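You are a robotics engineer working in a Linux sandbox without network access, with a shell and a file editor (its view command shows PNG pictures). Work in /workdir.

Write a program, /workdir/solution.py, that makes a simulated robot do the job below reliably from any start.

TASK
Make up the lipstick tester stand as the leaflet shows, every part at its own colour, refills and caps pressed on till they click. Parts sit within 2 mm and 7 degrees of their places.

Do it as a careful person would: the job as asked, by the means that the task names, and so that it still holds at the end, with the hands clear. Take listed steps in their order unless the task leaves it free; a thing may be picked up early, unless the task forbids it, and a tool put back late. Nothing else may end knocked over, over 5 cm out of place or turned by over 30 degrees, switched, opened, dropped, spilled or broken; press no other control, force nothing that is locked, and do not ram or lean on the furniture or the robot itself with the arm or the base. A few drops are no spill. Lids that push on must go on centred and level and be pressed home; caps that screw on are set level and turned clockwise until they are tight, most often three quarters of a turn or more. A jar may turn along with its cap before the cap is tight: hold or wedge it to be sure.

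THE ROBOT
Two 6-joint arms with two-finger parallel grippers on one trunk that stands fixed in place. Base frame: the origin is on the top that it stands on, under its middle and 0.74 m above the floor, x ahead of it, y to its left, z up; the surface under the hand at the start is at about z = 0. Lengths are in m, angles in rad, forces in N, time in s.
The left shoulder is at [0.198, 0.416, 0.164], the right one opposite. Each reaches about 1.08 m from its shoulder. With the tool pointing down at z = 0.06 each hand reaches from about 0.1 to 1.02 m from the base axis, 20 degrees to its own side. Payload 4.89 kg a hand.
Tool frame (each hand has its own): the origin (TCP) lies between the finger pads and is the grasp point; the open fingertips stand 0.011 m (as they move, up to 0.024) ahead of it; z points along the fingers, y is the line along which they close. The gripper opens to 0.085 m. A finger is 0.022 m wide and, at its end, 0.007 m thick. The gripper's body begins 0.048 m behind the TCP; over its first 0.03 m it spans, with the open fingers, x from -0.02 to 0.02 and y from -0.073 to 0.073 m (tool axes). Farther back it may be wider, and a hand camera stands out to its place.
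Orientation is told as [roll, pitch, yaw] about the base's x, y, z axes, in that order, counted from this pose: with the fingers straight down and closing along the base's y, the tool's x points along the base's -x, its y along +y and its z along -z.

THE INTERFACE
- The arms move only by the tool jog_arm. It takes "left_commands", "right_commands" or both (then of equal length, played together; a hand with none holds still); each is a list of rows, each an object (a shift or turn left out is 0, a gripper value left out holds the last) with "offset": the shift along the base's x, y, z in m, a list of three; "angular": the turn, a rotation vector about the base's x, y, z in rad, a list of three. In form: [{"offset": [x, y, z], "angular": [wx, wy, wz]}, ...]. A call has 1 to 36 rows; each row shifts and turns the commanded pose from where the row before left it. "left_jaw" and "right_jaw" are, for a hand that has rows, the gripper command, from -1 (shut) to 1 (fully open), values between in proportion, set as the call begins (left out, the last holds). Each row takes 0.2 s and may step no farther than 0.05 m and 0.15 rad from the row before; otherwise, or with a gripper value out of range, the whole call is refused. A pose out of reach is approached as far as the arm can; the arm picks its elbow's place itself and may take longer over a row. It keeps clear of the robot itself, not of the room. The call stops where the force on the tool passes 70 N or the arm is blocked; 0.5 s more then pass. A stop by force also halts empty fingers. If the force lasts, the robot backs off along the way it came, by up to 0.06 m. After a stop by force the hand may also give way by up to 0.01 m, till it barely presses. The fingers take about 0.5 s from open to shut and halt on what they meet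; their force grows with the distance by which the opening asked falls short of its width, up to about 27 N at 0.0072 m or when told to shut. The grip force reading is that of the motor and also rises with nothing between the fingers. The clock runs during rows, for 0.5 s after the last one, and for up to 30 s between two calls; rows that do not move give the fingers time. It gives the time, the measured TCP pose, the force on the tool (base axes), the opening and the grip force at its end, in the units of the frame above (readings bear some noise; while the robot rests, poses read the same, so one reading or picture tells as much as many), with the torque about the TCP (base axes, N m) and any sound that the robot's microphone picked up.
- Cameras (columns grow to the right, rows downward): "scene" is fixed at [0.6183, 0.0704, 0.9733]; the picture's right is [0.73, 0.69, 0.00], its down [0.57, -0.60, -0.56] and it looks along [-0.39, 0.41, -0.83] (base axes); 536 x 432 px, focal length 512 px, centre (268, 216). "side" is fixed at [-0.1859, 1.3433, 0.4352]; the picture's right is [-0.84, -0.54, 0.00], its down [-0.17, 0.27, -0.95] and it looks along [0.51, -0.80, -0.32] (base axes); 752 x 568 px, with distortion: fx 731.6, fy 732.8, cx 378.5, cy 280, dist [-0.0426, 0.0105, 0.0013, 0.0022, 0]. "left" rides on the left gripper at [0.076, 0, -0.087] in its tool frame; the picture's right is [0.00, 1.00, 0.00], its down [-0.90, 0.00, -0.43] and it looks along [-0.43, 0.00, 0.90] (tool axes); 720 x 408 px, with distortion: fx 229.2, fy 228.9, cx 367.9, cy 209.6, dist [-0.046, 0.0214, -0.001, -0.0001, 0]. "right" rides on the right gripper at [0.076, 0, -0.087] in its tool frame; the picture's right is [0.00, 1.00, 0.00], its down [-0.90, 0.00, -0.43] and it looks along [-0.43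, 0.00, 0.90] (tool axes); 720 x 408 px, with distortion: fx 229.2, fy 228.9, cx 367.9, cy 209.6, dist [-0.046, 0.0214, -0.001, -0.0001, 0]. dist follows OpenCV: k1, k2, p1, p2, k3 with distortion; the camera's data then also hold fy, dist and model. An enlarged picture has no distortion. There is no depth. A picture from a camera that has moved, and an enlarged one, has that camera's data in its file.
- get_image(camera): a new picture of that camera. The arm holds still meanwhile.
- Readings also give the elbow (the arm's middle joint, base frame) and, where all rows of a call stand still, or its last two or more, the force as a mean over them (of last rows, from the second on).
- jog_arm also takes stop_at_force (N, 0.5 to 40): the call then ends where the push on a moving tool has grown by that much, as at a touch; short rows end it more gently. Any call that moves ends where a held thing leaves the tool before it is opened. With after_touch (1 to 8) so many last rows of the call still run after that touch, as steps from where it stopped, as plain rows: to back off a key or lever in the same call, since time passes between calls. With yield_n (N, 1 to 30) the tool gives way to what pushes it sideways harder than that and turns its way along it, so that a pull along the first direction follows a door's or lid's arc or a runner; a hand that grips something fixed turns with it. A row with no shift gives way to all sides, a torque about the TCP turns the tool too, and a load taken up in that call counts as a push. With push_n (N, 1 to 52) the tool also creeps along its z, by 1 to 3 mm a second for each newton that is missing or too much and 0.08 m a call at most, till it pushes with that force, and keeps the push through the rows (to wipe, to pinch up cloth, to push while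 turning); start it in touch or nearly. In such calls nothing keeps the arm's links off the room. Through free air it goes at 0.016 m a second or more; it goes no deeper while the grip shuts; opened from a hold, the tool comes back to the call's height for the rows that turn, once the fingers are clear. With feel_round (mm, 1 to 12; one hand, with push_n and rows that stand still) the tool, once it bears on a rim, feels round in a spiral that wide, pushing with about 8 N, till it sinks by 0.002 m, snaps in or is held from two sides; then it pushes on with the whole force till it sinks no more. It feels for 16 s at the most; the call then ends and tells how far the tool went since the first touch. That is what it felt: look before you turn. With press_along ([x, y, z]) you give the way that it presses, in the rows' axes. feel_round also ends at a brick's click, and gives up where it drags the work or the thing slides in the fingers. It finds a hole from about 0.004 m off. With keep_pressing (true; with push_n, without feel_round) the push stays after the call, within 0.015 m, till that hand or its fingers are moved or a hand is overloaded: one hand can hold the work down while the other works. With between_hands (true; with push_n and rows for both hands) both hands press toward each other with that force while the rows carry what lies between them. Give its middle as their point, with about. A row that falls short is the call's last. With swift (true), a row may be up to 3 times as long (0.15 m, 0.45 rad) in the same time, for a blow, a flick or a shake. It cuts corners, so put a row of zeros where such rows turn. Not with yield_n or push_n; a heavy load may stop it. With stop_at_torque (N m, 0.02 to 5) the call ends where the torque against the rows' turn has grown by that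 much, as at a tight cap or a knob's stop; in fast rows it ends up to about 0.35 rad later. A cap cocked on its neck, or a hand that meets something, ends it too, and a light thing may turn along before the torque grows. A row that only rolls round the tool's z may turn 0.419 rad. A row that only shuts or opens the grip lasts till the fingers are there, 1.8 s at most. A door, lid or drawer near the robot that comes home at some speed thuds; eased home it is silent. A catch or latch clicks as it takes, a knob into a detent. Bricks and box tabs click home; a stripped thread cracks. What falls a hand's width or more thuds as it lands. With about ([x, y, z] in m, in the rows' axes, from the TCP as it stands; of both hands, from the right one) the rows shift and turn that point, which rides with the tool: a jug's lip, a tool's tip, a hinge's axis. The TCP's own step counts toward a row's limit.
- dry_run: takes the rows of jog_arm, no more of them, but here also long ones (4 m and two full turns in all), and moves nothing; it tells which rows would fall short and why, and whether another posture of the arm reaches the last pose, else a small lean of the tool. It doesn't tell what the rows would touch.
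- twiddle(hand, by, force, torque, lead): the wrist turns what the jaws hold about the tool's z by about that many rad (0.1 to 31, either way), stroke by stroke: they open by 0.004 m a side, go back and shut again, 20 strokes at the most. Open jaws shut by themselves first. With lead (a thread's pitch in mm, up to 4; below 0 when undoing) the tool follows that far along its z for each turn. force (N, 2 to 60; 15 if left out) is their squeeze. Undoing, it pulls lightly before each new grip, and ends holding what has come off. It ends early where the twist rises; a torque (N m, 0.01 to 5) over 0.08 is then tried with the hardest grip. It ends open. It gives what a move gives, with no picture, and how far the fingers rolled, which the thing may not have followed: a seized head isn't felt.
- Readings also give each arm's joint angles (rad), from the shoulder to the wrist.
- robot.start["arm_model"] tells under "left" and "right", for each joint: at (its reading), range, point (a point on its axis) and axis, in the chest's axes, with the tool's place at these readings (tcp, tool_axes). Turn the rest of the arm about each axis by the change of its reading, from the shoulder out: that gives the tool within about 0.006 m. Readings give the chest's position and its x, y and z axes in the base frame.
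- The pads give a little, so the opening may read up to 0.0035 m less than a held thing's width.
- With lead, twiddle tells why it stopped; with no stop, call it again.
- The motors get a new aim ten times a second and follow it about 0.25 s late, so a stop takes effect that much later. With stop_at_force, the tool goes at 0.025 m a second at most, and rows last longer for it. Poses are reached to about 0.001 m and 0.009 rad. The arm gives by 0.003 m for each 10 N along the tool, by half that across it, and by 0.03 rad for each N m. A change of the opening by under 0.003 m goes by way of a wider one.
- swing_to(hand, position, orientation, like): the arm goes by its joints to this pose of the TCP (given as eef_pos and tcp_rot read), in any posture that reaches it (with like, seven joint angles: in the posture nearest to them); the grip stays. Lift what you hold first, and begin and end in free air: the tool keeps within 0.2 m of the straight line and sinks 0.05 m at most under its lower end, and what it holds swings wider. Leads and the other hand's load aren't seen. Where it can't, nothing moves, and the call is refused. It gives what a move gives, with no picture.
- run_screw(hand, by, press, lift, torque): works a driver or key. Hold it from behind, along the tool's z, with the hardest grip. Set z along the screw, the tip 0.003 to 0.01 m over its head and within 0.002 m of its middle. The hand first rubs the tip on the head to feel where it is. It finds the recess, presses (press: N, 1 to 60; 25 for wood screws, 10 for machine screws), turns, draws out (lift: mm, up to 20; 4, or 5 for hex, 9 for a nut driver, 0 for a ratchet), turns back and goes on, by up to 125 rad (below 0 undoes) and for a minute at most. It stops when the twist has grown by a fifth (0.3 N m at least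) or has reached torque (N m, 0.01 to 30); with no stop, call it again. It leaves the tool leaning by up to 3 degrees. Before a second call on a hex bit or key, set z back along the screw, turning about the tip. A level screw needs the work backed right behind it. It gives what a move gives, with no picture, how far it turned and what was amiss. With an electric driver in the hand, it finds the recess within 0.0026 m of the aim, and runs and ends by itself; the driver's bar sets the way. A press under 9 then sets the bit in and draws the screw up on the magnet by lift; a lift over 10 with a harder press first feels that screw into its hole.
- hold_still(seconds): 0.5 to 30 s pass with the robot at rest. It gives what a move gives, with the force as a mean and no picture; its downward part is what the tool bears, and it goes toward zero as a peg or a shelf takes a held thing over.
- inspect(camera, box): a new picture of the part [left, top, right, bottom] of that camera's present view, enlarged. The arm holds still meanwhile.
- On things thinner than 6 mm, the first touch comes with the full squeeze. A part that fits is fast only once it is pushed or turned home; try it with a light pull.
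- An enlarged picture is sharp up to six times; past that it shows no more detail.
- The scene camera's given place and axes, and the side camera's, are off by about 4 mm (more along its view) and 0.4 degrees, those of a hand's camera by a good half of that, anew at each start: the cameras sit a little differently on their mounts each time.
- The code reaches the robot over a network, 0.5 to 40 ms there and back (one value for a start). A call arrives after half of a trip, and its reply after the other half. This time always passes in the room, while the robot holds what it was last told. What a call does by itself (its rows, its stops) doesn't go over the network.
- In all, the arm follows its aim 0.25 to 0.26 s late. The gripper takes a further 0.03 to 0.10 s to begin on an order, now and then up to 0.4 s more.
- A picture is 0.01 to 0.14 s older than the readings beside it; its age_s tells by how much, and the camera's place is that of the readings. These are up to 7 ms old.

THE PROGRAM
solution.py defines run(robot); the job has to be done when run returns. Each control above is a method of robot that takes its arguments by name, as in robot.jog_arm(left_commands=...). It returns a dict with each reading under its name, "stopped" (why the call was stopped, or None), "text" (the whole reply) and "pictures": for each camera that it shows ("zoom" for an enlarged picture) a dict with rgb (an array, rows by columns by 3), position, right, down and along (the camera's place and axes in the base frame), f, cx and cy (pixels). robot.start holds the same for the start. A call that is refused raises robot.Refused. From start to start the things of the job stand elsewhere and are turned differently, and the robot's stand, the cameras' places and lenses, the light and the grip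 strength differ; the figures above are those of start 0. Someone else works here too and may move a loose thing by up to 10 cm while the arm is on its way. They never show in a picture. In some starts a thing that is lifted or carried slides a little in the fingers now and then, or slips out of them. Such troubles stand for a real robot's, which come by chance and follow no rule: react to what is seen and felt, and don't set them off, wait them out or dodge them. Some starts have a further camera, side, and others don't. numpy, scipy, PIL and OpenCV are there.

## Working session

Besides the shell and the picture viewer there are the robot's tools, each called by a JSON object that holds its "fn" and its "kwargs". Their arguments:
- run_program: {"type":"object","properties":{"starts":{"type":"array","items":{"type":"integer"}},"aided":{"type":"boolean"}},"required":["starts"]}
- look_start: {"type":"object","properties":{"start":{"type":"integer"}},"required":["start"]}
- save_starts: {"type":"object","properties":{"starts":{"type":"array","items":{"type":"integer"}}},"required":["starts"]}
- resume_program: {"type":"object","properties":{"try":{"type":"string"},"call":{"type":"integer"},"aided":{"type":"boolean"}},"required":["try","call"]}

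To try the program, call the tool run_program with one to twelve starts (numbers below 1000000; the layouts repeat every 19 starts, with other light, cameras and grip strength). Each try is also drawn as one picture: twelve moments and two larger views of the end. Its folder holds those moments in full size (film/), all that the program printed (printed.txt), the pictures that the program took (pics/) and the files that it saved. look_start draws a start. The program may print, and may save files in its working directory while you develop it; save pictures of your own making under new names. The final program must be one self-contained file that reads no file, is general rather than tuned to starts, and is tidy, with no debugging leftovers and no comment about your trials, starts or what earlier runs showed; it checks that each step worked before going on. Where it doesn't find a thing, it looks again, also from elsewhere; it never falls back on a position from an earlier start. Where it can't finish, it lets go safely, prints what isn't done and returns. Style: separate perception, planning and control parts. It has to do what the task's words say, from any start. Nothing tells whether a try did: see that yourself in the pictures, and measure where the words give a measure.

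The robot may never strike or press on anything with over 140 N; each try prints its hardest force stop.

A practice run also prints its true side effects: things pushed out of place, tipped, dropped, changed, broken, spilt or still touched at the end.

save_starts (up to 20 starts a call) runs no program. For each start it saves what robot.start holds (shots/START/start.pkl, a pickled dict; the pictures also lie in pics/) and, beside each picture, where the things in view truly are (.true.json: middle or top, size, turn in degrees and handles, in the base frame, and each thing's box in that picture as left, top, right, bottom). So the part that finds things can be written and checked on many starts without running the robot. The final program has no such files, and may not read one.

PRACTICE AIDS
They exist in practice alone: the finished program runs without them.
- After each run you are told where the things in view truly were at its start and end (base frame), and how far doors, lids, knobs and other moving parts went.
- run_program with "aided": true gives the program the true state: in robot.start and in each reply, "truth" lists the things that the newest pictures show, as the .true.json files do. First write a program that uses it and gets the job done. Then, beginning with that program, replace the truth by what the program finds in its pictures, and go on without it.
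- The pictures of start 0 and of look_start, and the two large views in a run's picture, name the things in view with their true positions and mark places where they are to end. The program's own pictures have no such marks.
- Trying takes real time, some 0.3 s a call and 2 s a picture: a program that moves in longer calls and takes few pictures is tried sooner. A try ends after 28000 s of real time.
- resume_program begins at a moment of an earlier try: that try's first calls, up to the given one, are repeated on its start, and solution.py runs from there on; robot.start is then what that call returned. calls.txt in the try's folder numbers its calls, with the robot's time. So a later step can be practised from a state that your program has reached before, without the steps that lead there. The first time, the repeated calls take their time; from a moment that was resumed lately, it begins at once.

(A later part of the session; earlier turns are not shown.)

```bash
cd /workdir; cat src/e_map.py
```

```text
# The levels at which clutter is carved out, and what is assumed of it above them.
LEVELS = np.array([0.004, 0.015, 0.026, 0.04, 0.055, 0.07, 0.085, 0.1, 0.115])
TALLEST, TALL_SLOPE, BOARD_AREA, WALL, DROP = 0.28, 2.0, 0.035, 1.0, 0.2

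# The stiffness that keeps a fit from moving along a freedom.
FIRM = 60


def disc(radius):
    return cv2.getStructuringElement(cv2.MORPH_ELLIPSE, (2 * int(round(radius / TABLE_GRID.cell)) + 1,) * 2)


def footprint(points):
    """The cells of the table that lie under the hull of some points."""
    mask = np.zeros(TABLE_GRID.shape, np.uint8)
    cv2.fillConvexPoly(mask, np.int32(np.round(16 * cv2.convexHull(np.float32(TABLE_GRID.cells(points))))), 1, shift=4)
    return mask > 0


class Clutter:
    """How high things that are no part of the job may stand, carved out from where views show bare table."""

    def __init__(self, bases):
        self.bases = bases
        self.bare, self.sight = np.zeros((2, len(LEVELS)) + TABLE_GRID.shape, np.float32)

    def add(self, view, known):
        """Takes in a view; what lies behind the known things counts as bare."""
        bare = np.uint8(view["table"] > 0.4)
        for thing in known:
            if view.faces(thing.corners):
                grown = thing.corners + 0.005 * unit(thing.corners - thing.middle)
                cv2.fillConvexPoly(bare, cv2.convexHull(np.int32(view.project(grown))), 1)
        bare = np.float32(cv2.erode(bare, np.ones((3, 3), np.uint8))) * view["open"]
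        for k, level in enumerate(LEVELS):
            self.bare[k] += TABLE_GRID.warp(view, bare, level)
            self.sight[k] += TABLE_GRID.warp(view, view["open"], level)

    def maps(self, holder):
        """The heights, and the mask of free table.

        What is not seen bare, ahead or to the right, counts as clutter too. A large patch of it is a leaflet's board,
        which leans back; all beyond the table's far edge counts as wall.
        """
        free = self.bare > np.clip(0.3 * self.sight, 0.6, 2.6)
        free[:3] &= np.logical_and.accumulate(free[3::-1])[:0:-1]
        labels, _ = ndimage.label(cv2.morphologyEx(np.uint8(free[0]), cv2.MORPH_OPEN, disc(0.012)))
        table = labels == 1 + np.bincount(labels.ravel(), minlength=2)[1:].argmax()
        seen = np.array([TABLE_GRID.point(*cell) for cell in np.argwhere(table)[::7]])
        within = footprint(np.concatenate([seen, seen + X, seen - Y]))
        blocked = ~free[0] & (cv2.erode(np.uint8(within), disc(0.045)) > 0)
        for base in self.bases:
            blocked &= ~footprint(base + circle(0.11))
        if holder:
            blocked &= ~footprint(carry(holder.pose, square(0.086, 0.03)))
        blocked = cv2.morphologyEx(np.uint8(blocked), cv2.MORPH_OPEN, np.ones((3, 3), np.uint8))
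        off_table = ~cv2.dilate(np.uint8(table), disc(0.003)).astype(bool)
        inward = cv2.distanceTransform(np.uint8((blocked > 0) | off_table), cv2.DIST_L2, 3) * TABLE_GRID.cell
        hull = np.where(free.any(0), LEVELS[free.argmax(0)], np.minimum(LEVELS[-1] + TALL_SLOPE * inward, TALLEST))
        labels, _ = ndimage.label(blocked)
        board = (blocked > 0) & (np.bincount(labels.ravel())[labels] * TABLE_GRID.cell ** 2 > BOARD_AREA)
        front = ndimage.grey_closing(np.where(board.any(1), board.argmax(1), board.shape[1]), 41)
        behind = (np.arange(board.shape[1]) - front[:, None]) * TABLE_GRID.cell
        hull = np.where(board & (behind > -0.007), np.minimum(hull, 0.015 + TALL_SLOPE * behind), hull) * blocked
        for rows in range(-9, 10):
            aslant = behind.take(np.arange(len(behind)) + rows, 0, mode="clip")
            shaded = aslant > 4 * abs(rows) * TABLE_GRID.cell
            hull = np.maximum(hull, np.minimum(TALL_SLOPE * aslant, TALLEST) * shaded)
        walls = np.arange(TABLE_GRID.shape[1]) > np.percentile(np.nonzero(table)[1], 99.9) + 0.02 / TABLE_GRID.cell
        return cv2.dilate(np.float32(hull + WALL * walls), disc(0.003)), table


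@dataclass
class Scene:
    """All that is known of the table: the stand with the parts seated in it, the loose parts and the clutter."""
    stand: Thing
    colours: list
    clutter: np.ndarray
    table: np.ndarray
    rack: Thing = None
    holder: Thing = None
    loose: dict = field(default_factory=dict)
    seated: set = field(default_factory=set)
    rejected: list = field(default_factory=list)
    searched: list = field(default_factory=list)

    @property
    def edge_row(self):
        """The row of cells along the table's left edge."""
        return np.flatnonzero(self.table.sum(1) > 50).max()

    def seat(self, kind, colour):
        """A part as it stands when it is home."""
        x, y = (0, SLOT_Y) if kind == "sign" else (slot_x(self.colours.index(colour)), WELL_Y)
        return Thing(kind, colour, self.stand.pose @ frame((x, y, SEAT[kind])))

    def fixtures(self):
        return [self.stand] + [self.seat(*key) for key in sorted(self.seated)]

    def supports(self):
        return [thing for thing in (self.stand, self.rack) if thing]

    def over_seat(self, part):
        """Whether a part stands in its seat, home or not."""
        offset = origin(part.pose) - origin(self.seat(*part.key).pose)
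        return norm(offset[:2]) < 0.003 and offset[2] < MOUTH[part.kind] - SEAT[part.kind] - 0.004 and part.tilt < 0.085

    def topmost(self):
        """The seated parts that have no other seated on them."""
        above = {"case": "refill", "refill": "cap"}
        return [(kind, colour) for kind, colour in sorted(self.seated) if (above.get(kind), colour) not in self.seated]

    def clear(self, thing):
        """Drops what was taken for clutter in the place of a thing."""
        if self.clutter is not None:
            self.clutter[cv2.dilate(np.uint8(footprint(thing.corners)), disc(0.012)) > 0] = 0

    def could_rest(self, part):
        """Whether a part stands or lies by itself, or else has something known to lean on."""
        if part.kind == "refill" or abs(np.sin(2 * part.tilt)) < 0.15:
            return True
        return self.relief(part.key)[cv2.dilate(np.uint8(footprint(part.corners)), disc(0.006)) > 0].max(initial=0) > 0

    def is_news(self, part):
        """Whether a part is seen well, and either in a new place or better than before."""
        known = self.loose.get(part.key)
        return part.score > 0.5 and (not known or norm(part.middle - known.middle) > 0.012 or part.score > known.score + 0.05)

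    def note(self, parts):
        """Takes in loose parts that new views show."""
        for part in parts:
            if part.key not in self.loose:
                self.clear(part)
            self.loose[part.key] = part
            if part.kind == "sign" and abs(origin(part.pose)[2] - SIGN_FOOT) < 0.002 and part.tilt < 0.1:
                self.holder = Thing("holder", "", standing(origin(part.pose) * (1, 1, 0), bearing(part.pose[:3, 0])))

    def note_rack(self, rack):
        if rack:
            self.rack = rack
            self.clear(rack)

    def things(self, but=None):
        """All known things but one part, and but the refill that this part would cover."""
        covered = ("refill", but[1]) if but and but[0] == "cap" else None
        things = self.fixtures() + list(self.loose.values()) + [self.rack, self.holder]
        return [thing for thing in things if thing and thing.key not in (but, covered)]

    def relief(self, but=None):
        """The height of what stands on each cell of the table; beyond its left edge there is a drop."""
        heights = self.clutter.copy()
        beyond = heights[self.edge_row + 3:]
        beyond[beyond == 0] = -DROP
        for thing in self.things(but):
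            for solid in SHAPES[thing.kind]:
                points = carry(thing.pose, solid.points)
                under = footprint(points)
                heights[under] = np.maximum(heights[under], points[:, 2].max())
        return heights


def survey_scene(views, stand, colours, bases):
    """Builds the scene from views of the whole table."""
    rack, sign = find_rack(views), find_sign(views)
    scene = Scene(stand, colours, None, None, rack)
    scene.note(find_parts(views, scene) + ([sign] if sign else []))
    clutter = Clutter([base * (1, 1, 0) for base in bases])
    for view in views:
        clutter.add(view, [thing for thing in scene.things() if thing.kind not in ("sign", "holder")])
    scene.clutter, scene.table = clutter.maps(scene.holder)
    return scene


def pale_places(views, scene, point):
    """Groups of places round a point that are pale from all sides and belong to nothing known, the nearest first."""
    levels, heights, shares = np.array([0.003, 0.018, 0.033, 0.048, 0.063, 0.1]), scene.relief(SIGN), []
    searched = footprint(point + circle(0.24)) & (cv2.dilate(np.uint8(scene.table), disc(0.03)) > 0) & (scene.clutter < 0.03)
    for level in levels:
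        sight = sum(TABLE_GRID.warp(v, v["open"], level) for v in views)
        share = np.float32(sum(TABLE_GRID.warp(v, v["pale"] * v["open"], level) for v in views) / np.maximum(sight, 2))
        shares.append((cv2.dilate(share, disc(0.006)) * searched * (heights < level + 0.008))[::4, ::4])
    labels, count = ndimage.label(np.array(shares) > 0.55, np.ones((3, 3, 3)))
    depth, groups = ndimage.uniform_filter(np.array(shares), (1, 5, 5)), []
    for cells in (np.argwhere(labels == k + 1) for k in range(count)):
        best = cells[np.argsort(-depth[tuple(cells.T)])[:400]]
        if len(best) > 12:
            groups.append(np.array([TABLE_GRID.point(4 * row, 4 * column) + levels[k] * Z for k, row, column in best]))
    return sorted(groups, key=lambda places: norm(places - point).min())[:3]


def sign_guesses(places, views, count=4):
    """Unlike poses of the sign with its middle at one of some places, in which it just covers a pale patch."""
    yaw, tilt, roll = np.radians(combinations(range(0, 360, 12), range(0, 91, 10), (0, 12, -12, 90)))
    attitudes = Rotation.from_euler("ZXY", np.c_[yaw, tilt, roll][(tilt < 1.5) | (roll == 0)]).as_matrix()
    face = np.array([(x, 0, z) for x in (-0.06, -0.03, 0.03, 0.06) for z in (-0.04, 0, 0.04)])
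    rim = np.array([(x, 0, z) for x in (-0.082, -0.05, 0.05, 0.082) for z in (-0.062, -0.03, 0.03, 0.062) if (abs(x) > 0.07) != (abs(z) > 0.05)])
    lowest = places[:, 2:] - 0.07 * abs(attitudes[:, 2, 0]) - 0.05 * abs(attitudes[:, 2, 2])
    rows, columns = np.nonzero((lowest > -0.008) & ((lowest < 0.034) | (places[:, 2:] > 0.09)))
    poses, merits, found = frame(places[rows], attitudes[columns]), [], []
    for some in np.array_split(poses, len(poses) // 20000 + 1):
        inner, outer = carry(some, face), carry(some, rim)
        merits.append(sum((v.sample("pale", inner) - v.sample("table", inner)).mean(1) - 0.7 * v.sample("pale", outer).mean(1) for v in views))
    for pose in poses[np.argsort(-np.concatenate(merits))[:300]] @ frame(-HEIGHT["sign"] / 2 * Z):
        sign = Thing("sign", "", pose)
        if len(found) < count and all(norm(sign.corners[:, None] - other.corners).min(0).max() > 0.025 for other in found):
            found.append(sign)
    return found


def sign_as_it_rests(sign, views, others):
    """The sign with its round corners where the views show them, and flat on the table if it is nearly so."""
    def square_foot(way):
        tips = carry(way.pose, np.array([(x, 0, 0.0015) for x in (-0.0685, 0.0685)]))
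        pale = [v.sample("pale", tips)[v.unhidden(tips, others, 0.001)] for v in views]
        return np.mean(np.concatenate(pale + [[0.5]]))
    sign = max(sign, turned_over(sign), key=lambda way: square_foot(way) + 2 * way.pose[2, 2] ** 3)
    if abs(sign.corners[:, 2]).max() < 0.011:
        return fit_edges(replace(sign, pose=flat_sign(sign.middle, bearing(sign.pose[:3, 2]))), views, "xyw", others)
    return fit_edges(sign, views, "xyzts", others)


def find_fallen_sign(views, scene, point):
    """The header sign somewhere round a point, however it stands, leans or lies."""
    others, fits = scene.things(SIGN), []
    plain = [view.without([scene.rack.corners] if scene.rack else []) for view in views]
    for places in pale_places(plain, scene, point):
        for guess in sign_guesses(places, plain):
            rough = fit_shape(guess, plain, "xyzts", (0.008, 0.008, 0.005, 0.004, 0.003, 0.002, 0.001))
            sign = sign_as_it_rests(fit_edges(rough, views, "xyzts", others, (0.008, 0.005, 0.003)), views, others)
            shown = sum(view.unhidden(sign.corners, (), 0).mean() > 0.7 for view in views)
            if shown > 1 and sign.corners[:, 2].min() > -0.004 and scene.table[footprint(sign.middle + circle(0.04, 8))].any():
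                fits.append(replace(sign, score=0.7 * sign.score + 0.3 * rough.score))
    return max(fits, key=lambda sign: sign.score, default=None)


def find_upturned_cap(colour, views, scene, point):
    """A cap near a point that stands on its top, and so shows a grey body and a thin ring of colour; or None."""
    feet = point * (1, 1, 0) + np.mgrid[-0.02:0.021:0.002, -0.02:0.021:0.002, :1].reshape(3, -1).T
    body = feet[:, None] + np.concatenate([circle(0.009, 8) + height * Z for height in (0.02, HEIGHT["cap"])])
    grey = np.mean([view.sample("grey", body).mean(1) for view in views], 0)
    cap = turned_over(Thing("cap", colour, standing(feet[grey.argmax()])))
    cap = fit_edges(cap, views, "xy", scene.things(cap.key), (0.004, 0.002, 0.001))
    ring = {name: sum(view.sample(name, carry(cap.pose, circle(0.0104) + 0.043 * Z)).sum() for view in views) for name in COLOURS}
    return cap if cap.score > 0.6 and grey.max() > 0.8 and ring[colour] + 2 > 0.3 * max(ring.values()) else None


def leads(key, views, scene):
    """Places worth a close look for a missing part: spare spots of its colour, and new things on the bare table."""
    known, last, clutter = scene.things(key), scene.loose.get(key), Clutter([])
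    for view in views:
        clutter.add(view, known)
    bare = cv2.erode(np.uint8(scene.table & (scene.clutter == 0)), disc(0.006)) > 0
    covered = bare & (clutter.sight[0] > 1.5) & (clutter.bare[0] < 0.25 * clutter.sight[0])
    covered = cv2.morphologyEx(np.uint8(covered), cv2.MORPH_OPEN, disc(0.003))
    _, _, stats, middles = cv2.connectedComponentsWithStats(covered)
    found = [(TABLE_GRID.point(*middle[::-1]), min(area / (600 if key == SIGN else 40), 1)) for middle, area in zip(middles[1:], stats[1:, 4])]
    for point, near in spare_spots(views, key[1], known) if key != SIGN else ():
        old = scene.clutter[footprint(point + circle(0.012, 8))]
        if scene.table[footprint(point + circle(0.03, 8))].any() and old.min(initial=1) < 0.03:
            found.append((point * (1, 1, 0), 0.1 if old.any() else 0.5 + 0.15 * len(near)))
    if key == SIGN:
        signs = find_sign(views), last and find_fallen_sign(best_views(views, last.middle) or views, scene, last.middle)
        found = [(Thing(*key, flat_sign(point, 0.0)), merit) for point, merit in found]
        found += [(sign, 2.5 * sign.score) for sign in signs if sign]
    else:
        found = [(Thing("spot", "", frame(point)), merit) for point, merit in found]
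    spots = []
    for spot, _ in sorted(found, key=lambda lead: (norm(lead[0].middle - last.middle) if last else 0) - lead[1]):
        if all(norm(spot.middle - other.middle) > 0.03 for other in spots + scene.searched):
            spots.append(spot)
    return spots


def locate_stand(views, scene):
    """The stand wherever it may be in these views, or None."""
    stand = find_stand(views, scene.colours)[0]
    if stand:
        others = replace(scene, stand=stand).fixtures()[1:]
        stand = fit_edges(stand, best_views(views, stand.middle, 3) or views, "xyw", others, (0.005, 0.003, 0.0015))
    return stand if stand and stand.score > 0.35 else None


def hiding(scene, thing):
    """The known things that may hide some of this one."""
    return [other for other in scene.things() if other.key != thing.key and norm(other.middle - thing.middle) < 0.16]


def see_loose(part, view, scene, earlier=()):
    """A loose part as one close view shows it, or None if it is gone. Earlier views help to tell its ends apart."""
    free = posture(part)
    rough = fit_shape(part, [view], free.replace("z", "").replace("t", ""))
    seen = max((fit_edges(start, [view], free, hiding(scene, part)) for start in (part, rough)), key=lambda fit: fit.score)
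    if "z" in free:
        seen = settled(seen, view.eye, scene.supports())
        seen = fit_edges(seen, [view], posture(seen).replace("z", ""), hiding(scene, part), (0.001, 0.0007))
    there = seen.score > 0.6 or seen.score > 0.25 and Window(view, seen).likeness(seen, False) > 0.35
    return mouth_found(seen, [view, *earlier], hiding(scene, part)) if there else None


def fit_in_hand(part, view, moves, stiffness, reaches=(0.002, 0.0012, 0.0007)):
    """Fits a part between the pads, and scores it by the edges that a slide would shift."""
    part = fit_edges(part, [view], moves, (), reaches, stiffness)
    edges = Edges(part, view, 0.0012)
    telling = 0.05 + (edges.ways @ axes(part.pose).T @ view.tool[:3, 1]) ** 2
    found = np.minimum(2.5 * edges.weights, edges.trust) * np.exp(-(edges.errors(part.pose) / 3.5) ** 2)
    return replace(part, score=float(telling @ found / (telling @ edges.trust + 1)))


def see_gripped(part, view):
    """A part that the fingers have just closed on, and that still rests on its surface; None if it is not there."""
    closing = view.tool[:3, 1]
    moves = 0.001 * np.array([np.r_[closing, 0 * X], np.r_[unit(np.cross(closing, Z)), 0 * X], np.r_[Z, 0 * X]])
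    starts = [replace(part, pose=nudged(part, far * moves[1])) for far in (0, -2.5, 2.5, -5, 5, -8, 8)]
    fits = [fit_in_hand(start, view, moves, (10, 1, FIRM)) for start in starts]
    seen = max(fits, key=lambda fit: fit.score - 20 * norm(fit.middle - part.middle))
    return seen if seen.score > 0.5 else see_held(replace(seen, score=1.0), view)


def see_held(part, view):
    """A part in the fingers: it is where it was gripped, unless the view shows clearly that it slid or swung.

    The sign is seen edge-on, so no view shows that of it.
    """
    closing = view.tool[:3, 1]
    axis = max(part.pose[:3, 2], -view.tool[:3, 2], key=lambda way: abs(way @ closing) < 0.85)
    pivot, lever = np.cross(closing, part.middle - origin(view.tool)), norm(origin(part.pose) - origin(view.tool))
    moves = 0.001 * np.array([np.r_[closing, 0 * X], np.r_[axis, 0 * X], np.r_[np.cross(closing, axis), 0 * X], np.r_[pivot, closing] / lever])
    firm = fit_in_hand(part, view, moves, (10, FIRM, FIRM, FIRM), (0.001, 0.0007))
    if firm.score > max(part.score - 0.08, 0.6) or part.kind == "sign":
        return firm

    def best(start, move, offsets, stiffness):
        starts = (replace(start, pose=nudged(start, far * move)) for far in offsets)
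        return max((fit_in_hand(start, view, moves, stiffness) for start in starts), key=lambda fit: fit.score)
    swings, loose = 3 * np.arange(-int(75 * lever), int(75 * lever) + 1), (10, 0.5, FIRM, 0.5)
    slid = best(part, moves[1], (0, -3, -6, -9, -13), (10, 0, FIRM, FIRM))
    swung = max(best(part, moves[3], swings, loose), best(slid, moves[3], swings, loose), key=lambda fit: fit.score)
    swung = best(swung, moves[1], (0, -3, 3, -6), loose)
    anyhow = best(fit_shape(part, [view], moves), moves[2], (0, -2, 2), (10, 1, 1, 1))
    seen = max(zip((firm, slid, swung, anyhow), (0, 0.08, 0.15, 0.22)), key=lambda fit: fit[0].score - fit[1])[0]
    return seen if seen.score > 0.3 else None


def by_its_end(sign, view):
    """The sign, seen edge-on over the black stand, moved lengthwise till it ends where the picture darkens most."""
    eye, ring = carry(np.linalg.inv(sign.pose), view.eye[None])[0], SIGN_RING[:, [0, 2, 1]]
    outward, slides = np.sign(eye[0]) * X, np.arange(-0.008, 0.008, 0.0002)
    end = ring[np.argmax(unit(ring - eye) @ outward)]
    lines = carry(sign.pose, end + slides[:, None] * outward + np.array([-0.0007, 0, 0.0007])[:, None, None] * Y)
    light = np.log(view.sample("light", lines).mean(0) + 0.02)
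    fall = -ndimage.gaussian_filter1d(light, 3, order=1) * (abs(slides) < 0.006)
    if unit(eye - end)[2] < 0.8 or fall.max() < 0.03 or not view.unhidden(lines[1], (), 0).all():
        return sign
    return replace(sign, pose=sign.pose @ frame(slides[fall.argmax()] * outward))


def see_stand(view, scene, held=None):
    """The stand as one close view shows it: the known one if the view shows too little of it, None if it has moved."""
    others = scene.fixtures()[1:] + ([held] if held else [])
    stand = fit_edges(scene.stand, [view], "xyw", others, (0.003, 0.0015, 0.0008))
    marks = [carry(stand.pose, square(0.008, 0.004, slot_x(k), SWATCH_Y) + STAND_TOP * Z) for k in range(4)]
    coloured = np.concatenate([view.sample(colour, points)[view.unhidden(points, others, 0.002)] for colour, points in zip(scene.colours, marks)])
    if len(coloured) > 2 and coloured.mean() < 0.3:
        return None
    return stand if len(coloured) > 5 and stand.score > 0.6 else scene.stand


def ways_to_sit(seat):
    """Poses of a part in its seat: home or higher, and for the sign also leaning or with one end up on the rim."""
    poses = [shifted(seat.pose, up * Z) for up in (0, 0.004, 0.008, 0.012)]
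    for side in (1, -1) if seat.kind == "sign" else ():
        poses += [seat.pose @ frame(0 * X, turn(side * lean * X)) for lean in (0.02, 0.04, 0.06)]
        poses += [seat.pose @ frame((side * far, 0, 0.0072), turn(-side * 0.103 * Y)) for far in (0.003, 0.0055, 0.008, 0.0105)]
    return [replace(seat, pose=pose) for pose in poses]


def see_seated(key, views, scene):
    """A part as it stands in its seat, home or not; None if the views do not show it there."""
    seat = scene.seat(*key)
    others = [other for other in scene.fixtures() if other.key != key and other.key != ("refill", seat.colour)]
    alone = [[view] for view in views if key != SIGN or abs(unit(view.eye - seat.middle) @ seat.pose[:3, 1]) > 0.15]
    moves = freedoms(seat, "xyz")
    if key == SIGN:
        lean = 0.001 * np.r_[seat.pose[:3, 1], -2 * seat.pose[:3, 0] / HEIGHT["sign"]]
        moves = np.r_[moves, [lean]]
    for some in ([views] if len(views) > 1 else []) + alone:
        fits = [fit_edges(start, some, moves, others, stiffness=(20, 20, 0, 0.3)[:len(moves)]) for start in ways_to_sit(seat)]
        best = max(fits, key=lambda fit: fit.score - 10 * norm(fit.middle - seat.middle))
        if best.score > (0.5 if len(some) == len(views) else 0.58):
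            return mouth_found(best, some, others)
    return None


def is_home(part, scene):
    """Whether a part was seen, upright and fully down in its seat."""
    return bool(part) and part.tilt < 0.025 and abs(part.middle - scene.seat(*part.key).middle).max() < 0.003
```

```bash
cd /workdir; cat src/h_job.py
```

```text
# Rings round the arm's base from which the table is surveyed: reach, height and bearings in degrees.
SURVEY_RINGS = ((0.30, 0.24, np.linspace(110, -85, 8)), (0.48, 0.30, np.linspace(-72, 75, 7)))
FAR_RING = (0.70, 0.30, (-48, -62))

# The forces at which one push after another stops while a part is pressed home.
PRESSES = (5, 12, 17, 24)
MOST_SETBACKS = 9


class NoHold(Trouble):
    """The fingers cannot get at a part."""


class Job:
    """The steps of the leaflet, each checked by eye and by feel."""

    def __init__(self, robot):
        self.hand, self.idle = Hand(robot, "left"), Hand(robot, "right")
        self.faults = (Trouble, robot.Refused, ValueError, IndexError, cv2.error)
        self.scene, self.others = None, TRUNK
        self.held, self.in_hand = None, None
        self.lost, self.setbacks, self.doubts, self.moves = set(), Counter(), Counter(), Counter()

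    # ----- Looking

    def park_idle_arm(self):
        """Raises the right arm out of the left one's way."""
        last = np.r_[PARKED, self.idle.q[5]]
        first = np.r_[self.idle.q[0], last[1:3], last[2] + 0.6, last[4:]]
        self.idle.swing(*self.idle.arm.links(np.array([first, last]))["pose"])
        self.others = TRUNK + self.idle.arm.capsules(self.idle.q)

    def ring_views(self, ring, earlier=()):
        """Views from a circle round the arm's base, as far as it lies over the table and can be reached."""
        reach, height, azimuths = ring
        views = []
        for azimuth in np.radians(azimuths):
            pose = survey_pose(self.hand.arm.base, reach, azimuth, height)
            below = origin(pose) * (1, 1, 0) + circle(0.08, 12)
            if self.scene:
                if not self.scene.table[footprint(below)].any() or not self.try_to_go(pose):
                    continue
            elif not earlier or max(view.sample("table", below).mean() for view in earlier) > 0.2:
                self.hand.swing(pose)
            else:
                continue
            views.append(self.hand.view())
        return views

    def views_of(self, thing, count, height, zoom=False):
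        """Views of a thing from several sides."""
        poses = self.planner(thing.key).viewpoints(thing, self.hand.opening, self.hand.q, count, height, self.load())
        return [self.hand.view(thing.corners if zoom else None) for pose in poses if self.try_to_go(pose)]

    def first_survey(self):
        """Finds the stand, the parts and the clutter, and calibrates the camera on the stand."""
        camera, base = self.hand.camera, self.hand.arm.base
        views = self.ring_views(SURVEY_RINGS[0])
        camera.balance(views)
        views += self.ring_views(SURVEY_RINGS[1], views)
        stand, colours = find_stand(views)
        if not stand:
            views += self.ring_views(FAR_RING, views)
            stand, colours = find_stand(views)
        if not stand:
            raise Trouble("the stand is not to be seen")
        stand = calibrate(camera, stand, best_views(views, stand.middle, 6))
        self.scene = survey_scene(views, stand, colours, [base, self.idle.arm.base])
        places = [(part.middle - base)[:2] for part in self.scene.loose.values()]
        if len(places) < sum(map(len, STEPS)) or any(norm(place) > 0.56 and place[1] < 0 for place in places):
            views += self.ring_views(FAR_RING)
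            self.scene = survey_scene(views, stand, colours, [base, self.idle.arm.base])
        close = self.views_of(stand, 3, 0.17, zoom=True)
        if all(see_stand(view, self.scene) for view in close):
            self.scene.stand = calibrate(camera, stand, close + best_views(views, stand.middle, 3))
        else:
            self.find_stand_again()

    def find_stand_again(self):
        """Looks down on the stand; tells whether it has moved."""
        last = self.scene.stand
        for count in (1, 3):
            stand = locate_stand(self.views_of(last, count, 0.24), self.scene)
            if stand:
                self.scene.stand = stand
                view = self.hand.view(stand.corners)
                self.scene.stand = see_stand(view, self.scene, self.held and self.carried) or stand
                return norm(stand.corners - last.corners).max() > 0.003
        raise Trouble("the stand is not to be seen")

    def finds(self, key, views, enough):
        """Notes the loose parts that some views show; tells whether this one is among them."""
        if len(views) < 2:
            return False
        found = [part for part in find_parts(views, self.scene)
                 if (part.score > enough if part.key == key else self.scene.is_news(part) and shown_whole(part, views))]
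        self.scene.note(found)
        return any(part.key == key for part in found)

    def finds_at(self, key, spot):
        """Looks closely at a place; tells whether this part is there."""
        if key == SIGN:
            views = self.views_of(spot, 4, 0.17, zoom=spot.score > 0.5)
            part = len(views) > 1 and find_fallen_sign(views, self.scene, spot.middle)
        else:
            views = self.views_of(spot, 3, 0.125, zoom=True)
            part = len(views) > 1 and key[0] == "cap" and find_upturned_cap(key[1], views, self.scene, spot.middle)
        if part and part.score > 0.55:
            self.scene.note([part])
            return True
        return key != SIGN and self.finds(key, views, 0.3)

    def search(self, key):
        """Looks for a part round where it was, then all over the table, and closely at all that may be it."""
        scene, last = self.scene, self.scene.loose.get(key)
        for everywhere in (False, True) if last else (True,):
            if everywhere:
                views = [view for ring in (*SURVEY_RINGS, FAR_RING) for view in self.ring_views(ring)]
            else:
                views = self.views_of(last, 4, 0.2)
            if len(views) < 2:
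                continue
            scene.stand = locate_stand(views, scene) or scene.stand
            if key[0] == "refill":
                scene.note_rack(find_rack(views))
            if self.finds(key, views, 0.55):
                return
            if key != SIGN and (everywhere or norm(last.middle - scene.seat(*key).middle) < 0.1):
                seated = see_seated(key, self.stand_views(), scene)
                if seated:
                    return scene.note([seated])
            for spot in leads(key, views, scene)[:3]:
                if self.finds_at(key, spot):
                    return scene.searched.clear()
                scene.searched.append(spot)
            if everywhere and self.finds(key, views, 0.25):
                return
        del scene.searched[:-6]
        raise Trouble("a part is not to be seen")

    def stand_views(self):
        """Close views of the stand and of all that is in it."""
        views = self.views_of(replace(self.scene.stand, kind="display"), 3, 0.19, zoom=True)
        seen = [see_stand(view, self.scene) for view in views]
        if not views or not all(seen):
            self.find_stand_again()
            return self.views_of(replace(self.scene.stand, kind="display"), 3, 0.19, zoom=True)
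        self.scene.stand = fit_edges(self.scene.stand, views, "xyw", self.scene.fixtures()[1:])
        return views

    def review(self):
        """Looks whether all that was seated is still home; what is not has to be done again."""
        views, good = self.stand_views(), True
        for key in self.scene.topmost():
            seen = see_seated(key, views, self.scene)
            if not is_home(seen, self.scene) and self.doubts[key, "review"] < 2:
                self.doubts[key, "review"] += 1
                self.scene.loose[key] = seen or self.scene.seat(*key)
                self.scene.seated.remove(key)
                self.lost |= set() if seen else {key}
                good = False
        return good

    # ----- Moving

    def planner(self, key=None):
        return Planner(self.hand.arm, self.others, self.scene, key or (self.held.key if self.held else None))

    @property
    def carried(self):
        """The held part where it is now."""
        return replace(self.held, pose=self.hand.pose @ self.in_hand)

    def load(self):
        """Points on the held part in the tool's frame, or None."""
        return load_points(self.carried, self.hand.pose) if self.held else None

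    def try_to_go(self, goal):
        """Travels to a tool pose, if there is a free way."""
        legs = self.planner().route(self.hand.aim, goal, self.hand.opening, self.load())
        if legs:
            arrived = self.hand.travel(legs)
            self.check_grip()
            if not arrived:
                raise Trouble("the arm did not get where it was sent")
        return bool(legs)

    def go(self, goal):
        """Travels to a tool pose."""
        if not self.try_to_go(goal):
            raise Trouble("there is no free way")

    def check_grip(self):
        """Notes where a part left the fingers, if it has."""
        if self.held and not fills(self.hand.opening, self.carried, self.hand.pose):
            part, self.held = self.carried, None
            self.scene.loose[part.key] = replace(part, pose=shifted(part.pose, -part.corners[:, 2].min() * Z))
            raise Trouble("the part is not in the fingers")

    def doubt(self, part, why):
        """Gives up an attempt over a doubtful picture; after two, a part that searches keep finding is trusted."""
        self.doubts[part.key, why] += 1
        if self.doubts[part.key, why] <= 2 or part.score < 0.45:
            if part.score < 0.45:
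                self.scene.rejected.append(part)
            raise Trouble(why)
        return part

    # ----- Handling

    def approach(self, key, homeward):
        """Brings the open fingers before a part; gives it, the grip's pose and whether it can go straight home."""
        hand, part, views, examined = self.hand, self.scene.loose[key], [], key == SIGN
        for _ in range(5):
            planner = self.planner(key)
            if self.scene.over_seat(part):
                seat = self.scene.seat(*key)
                proud = (origin(part.pose) - origin(seat.pose)) * Z
                part = replace(part, pose=shifted(nearest_like(seat, part.pose), proud))
                plan = planner.pressing(part, hand.q)
            else:
                plan = planner.transfer(part, hand.q, 8.0 * self.moves[key], homeward)[1]
            if plan is None:
                raise NoHold("there is no way to take the part")
            pose, hold, direct = plan
            if abs(hand.opening - hold.opening) > 0.002:
                hand.set_opening(hold.opening)
            if self.scene.over_seat(part) or not posture(part):
                self.go(backed(pose, HOVER))
                return part, pose, direct
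            in_sight = planner.sight(backed(pose, HOVER)[None], part)[0] > 0.6
            lookouts = [] if in_sight else planner.viewpoints(part, hand.opening, hand.q, 1, 0.125)
            self.go(lookouts[0] if lookouts else backed(pose, HOVER))
            views.append(hand.view(None if key == SIGN else part.corners))
            seen = see_loose(part, views[-1], self.scene, views[:-1]) or self.doubt(part, "the part is not where it was")
            self.scene.note([replace(seen, score=part.score)])
            if seen.score < 0.6 and not examined:
                examined = True
                self.finds_at(key, seen)
            elif norm(seen.middle - part.middle) < 0.005 and norm(rotvec(axes(seen.pose) @ axes(part.pose).T)) < 0.15:
                if lookouts:
                    self.go(backed(pose, HOVER))
                return self.scene.loose[key], seen.pose @ np.linalg.inv(part.pose) @ pose, direct
            part = self.scene.loose[key]
        raise Trouble("the part does not hold still")

    def grip(self, part, pose):
        """Closes the fingers on a part and sees how it sits in them; backs off if anything is amiss."""
        hand, opening = self.hand, self.hand.opening
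        hand.shift_to(backed(pose, HOVER - 0.01), SLOW)
        try:
            if not hand.shift_to(backed(pose, 0.008), SLOW, stop_at_force=4) or not hand.shift_to(pose, 2 * CREEP, stop_at_force=4):
                if norm(origin(hand.pose) - origin(pose)) > 0.004:
                    raise Trouble("the fingers met something")
            hand.set_opening(0)
            if not fills(hand.opening, part, hand.pose):
                raise Trouble("the fingers did not close on the part")
            in_sight = posture(part) and self.planner(part.key).sight(hand.pose[None], part)[0] > 0.6
            part = clamped(part, hand.pose, hand.opening)
            if in_sight:
                part = see_gripped(part, hand.view(part.corners)) or self.doubt(part, "the part is not seen in the fingers")
            self.held, self.in_hand = part, np.linalg.inv(hand.pose) @ part.pose
        except Trouble:
            hand.set_opening(opening)
            hand.shift_to(backed(pose, HOVER), SLOW)
            raise

    def look_at_held(self, view):
        """Learns from a view how the part now sits in the fingers."""
        seen = see_held(self.carried, view) or self.carried
        self.in_hand = np.linalg.inv(view.tool) @ seen.pose

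    def let_go(self, lift):
        """Opens the fingers a little and draws them straight up, or straight back if one is under the part."""
        self.scene.loose[self.held.key] = self.carried
        self.lost.discard(self.held.key)
        self.hand.set_opening(max(self.hand.opening, span(self.carried, self.hand.pose)) + AJAR)
        self.held = None
        way = Z if abs(self.hand.aim[2, 1]) < 0.5 else -self.hand.aim[:3, 2]
        self.hand.shift_to(shifted(self.hand.aim, 0.015 * way), SLOW)
        self.hand.shift_to(shifted(self.hand.aim, (lift - 0.015) * way), GENTLE)

    def set_down(self):
        """Stands or lays the held part on a free spot of the table, or else puts it back where it was."""
        goal = self.held.pose
        if self.held.kind != "sign":
            cost, spot = self.planner().setting_down(self.carried, np.linalg.inv(self.in_hand), self.hand.q)
            goal = spot if np.isfinite(cost) else goal
        self.moves[self.held.key] += 1
        self.go(shifted(goal, 0.04 * Z) @ np.linalg.inv(self.in_hand))
        self.look_at_held(self.hand.view(self.carried.corners))
        pose, part = goal @ np.linalg.inv(self.in_hand), replace(self.held, pose=goal)
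        if self.hand.shift_to(shifted(pose, 0.008 * Z), SLOW, stop_at_force=3):
            self.hand.shift_to(shifted(pose, -0.004 * Z), CREEP, stop_at_force=2)
        self.let_go(0.04)
        self.scene.note([part])

    def line_up(self):
        """Brings the held part just over its seat; gives the tool's pose with the part home."""
        hand, kind, key = self.hand, self.held.kind, self.held.key
        goal, stand_checked = None, False
        for _ in range(8):
            hold = np.linalg.inv(self.in_hand)
            if goal is None:
                (cost, goal), height = self.planner().fitting(self.held, hold, hand.q), SAFE_HEIGHT
                if not np.isfinite(cost):
                    raise Trouble("the part cannot go home in this hold")
            pose = shifted(goal, (height - SEAT[kind]) * Z) @ hold
            if height == SAFE_HEIGHT:
                self.go(pose)
            else:
                hand.shift_to(frame(origin(pose) * (1, 1, 0) + origin(hand.aim)[2] * Z, axes(pose)), SLOW)
                hand.shift_to(pose, SLOW, stop_at_force=4)
                self.check_grip()
            view = hand.view(np.concatenate([self.carried.corners, swatch_middles(self.scene.stand.pose)]))
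            self.look_at_held(view)
            if key == SIGN and height == SAFE_HEIGHT:
                self.in_hand = np.linalg.inv(view.tool) @ by_its_end(self.carried, view).pose
            stand = see_stand(view, self.scene, self.carried)
            if not stand_checked and (stand is None or stand is self.scene.stand and height == SAFE_HEIGHT):
                stand_checked, goal = not self.find_stand_again(), None
                continue
            self.scene.stand = stand or self.scene.stand
            goal = nearest_like(self.scene.seat(*key), self.carried.pose)
            change = np.linalg.inv(pose) @ shifted(goal, (height - SEAT[kind]) * Z) @ np.linalg.inv(self.in_hand)
            if norm(origin(change)) > 0.006 or norm(rotvec(axes(change))) > 0.08:
                goal = None
            elif height == SAFE_HEIGHT:
                height = MOUTH[kind] + 0.008
            else:
                home = goal @ np.linalg.inv(self.in_hand)
                hand.shift_to(shifted(home, (MOUTH[kind] + 0.003 - SEAT[kind]) * Z), 2 * CREEP, stop_at_force=4)
                return home
        raise Trouble("the part does not line up")

    def press_home(self, home):
        """Lowers the held part into its seat and presses until it is home or clicks; tells whether it did."""
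        hand, snaps, felt_round = self.hand, self.held.kind in ("refill", "cap"), self.held.kind == "sign"
        hand.clicked, presses = False, list(PRESSES)
        while presses:
            touched = not hand.shift_to(shifted(home, -0.008 * Z), CREEP, stop_at_force=presses.pop(0))
            self.check_grip()
            short = origin(hand.pose)[2] - origin(home)[2]
            if not touched or hand.clicked and snaps or short < 0.003 and not snaps:
                return touched or hand.clicked
            if short > 0.01:
                if felt_round:
                    return False
                felt_round = True
                hand.feel_round()
                self.check_grip()
                home = frame(origin(hand.pose) * (1, 1, 0) + origin(home)[2] * Z, axes(home))
                presses = list(PRESSES)
            elif not snaps and len(presses) < len(PRESSES) - 1:
                return True
        return True

    def release(self):
        """Lets go of a part in its seat, and sees that it is home."""
        key, scene = self.held.key, self.scene
        self.let_go(0.05 if key[0] in ("cap", "sign") else SAFE_HEIGHT - SEAT[key[0]] - 0.03)
        view = self.hand.view(np.concatenate([scene.seat(*key).corners, swatch_middles(scene.stand.pose)]))
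        scene.stand = see_stand(view, scene, scene.seat(*key)) or scene.stand
        seen = see_seated(key, [view], scene)
        if not is_home(seen, scene) or seen.score < 0.7:
            seen = see_seated(key, self.stand_views(), scene)
        if not is_home(seen, scene) and self.doubts[key, "release"] < 2:
            self.doubts[key, "release"] += 1
            if seen is None:
                self.lost.add(key)
                raise Trouble("the part is not in its seat")
            return scene.note([seen])
        scene.seated.add(key)
        del scene.loose[key]

    def take(self, key, homeward=True):
        """Finds a part and grips it; tells whether it can go home in this hold."""
        if key in self.lost or key not in self.scene.loose:
            self.search(key)
        self.lost.add(key)
        part, pose, direct = self.approach(key, homeward)
        self.grip(part, pose)
        return direct

    def lift(self, height):
        self.hand.shift_to(shifted(self.hand.aim, height * Z), SLOW)
        self.check_grip()

    def make_room(self, key):
        """Moves the loose neighbour that keeps the fingers from a part."""
        other = self.planner(key).blocker(self.scene.loose[key], self.hand.q)
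        if not other:
            raise Trouble("there is no way to take the part")
        self.setbacks[key] += 1
        self.take(other.key, homeward=False)
        self.lift(rise(self.held))
        self.set_down()

    def slide_sign(self):
        """Slides the fallen sign toward the table's edge; the last stretch comes only after a fresh look."""
        hand, sign, planner = self.hand, self.scene.loose[SIGN], self.planner(SIGN)
        path = planner.slide_path(sign, hand.q)
        tools = [] if path is None else planner.dragging(sign, path if len(path) < 11 else path[:-5])
        if len(tools) < 2:
            raise Trouble("there is no way to take the sign")
        self.moves[SIGN] += 1
        hand.set_opening(FULL_OPENING)
        self.go(shifted(tools[0], 0.04 * Z))
        hand.shift_to(shifted(tools[0], -0.008 * Z), SLOW, stop_at_force=3)
        hand.drag(shifted(tools[1:], (origin(hand.aim) - origin(tools[0]))[2] * Z))
        self.scene.loose[SIGN] = replace(sign, pose=path[len(tools) - 1])

    def bring_home(self, key):
        """One attempt: takes a part, and either presses it home or puts it where it can be taken better."""
        try:
            direct = self.take(key)
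        except NoHold:
            return self.slide_sign() if key == SIGN else self.make_room(key)
        if self.scene.over_seat(self.held):
            self.press_home(shifted(self.hand.aim, (SEAT[key[0]] - origin(self.held.pose)[2]) * Z))
            return self.release()
        self.lift(rise(self.held))
        if not direct:
            return self.set_down()
        for last_try in (False, True):
            if self.press_home(self.line_up()) or key == SIGN and last_try:
                return self.release()
            self.lift(MOUTH[key[0]] + 0.02 - origin(self.carried.pose)[2])
        self.set_down()
        self.review()
        raise Trouble("the part does not go in")

    def empty_hand(self):
        """After a trouble: puts down what the fingers still hold."""
        for _ in range(2):
            with contextlib.suppress(*self.faults):
                if self.held:
                    self.set_down()
        if self.held:
            self.hand.shift_to(shifted(self.hand.aim, -self.carried.corners[:, 2].min() * Z), SLOW, stop_at_force=3)
            self.let_go(0.06)

    def stand_back(self):
        """Takes the hand up, clear of everything."""
        with contextlib.suppress(*self.faults):
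            if self.scene and not self.views_of(self.scene.stand, 1, 0.24):
                self.lift(0.05)

    def work(self):
        """Does part after part, with a review after each step, until all is home or a part had too many setbacks."""
        self.park_idle_arm()
        self.first_survey()
        step = "case"
        while step:
            key = next_part(self.scene, self.hand.arm.base, self.setbacks)
            if self.setbacks[key] + self.moves[key] // 2 >= MOST_SETBACKS:
                return
            try:
                if key and key[0] == step:
                    self.bring_home(key)
                elif self.review():
                    step = key and key[0]
            except self.faults:
                self.setbacks[key] += 1
                self.empty_hand()


def run(robot):
    job = Job(robot)
    try:
        job.work()
    except job.faults as fault:
        print("Stopped:", fault)
    job.stand_back()
    seated = job.scene.seated if job.scene else set()
    undone = [f"{colour} {kind}".strip() for step in STEPS for kind, colour in step if (kind, colour) not in seated]
    print("Not done: " + ", ".join(undone) if undone else "The tester stand is made up.")
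```

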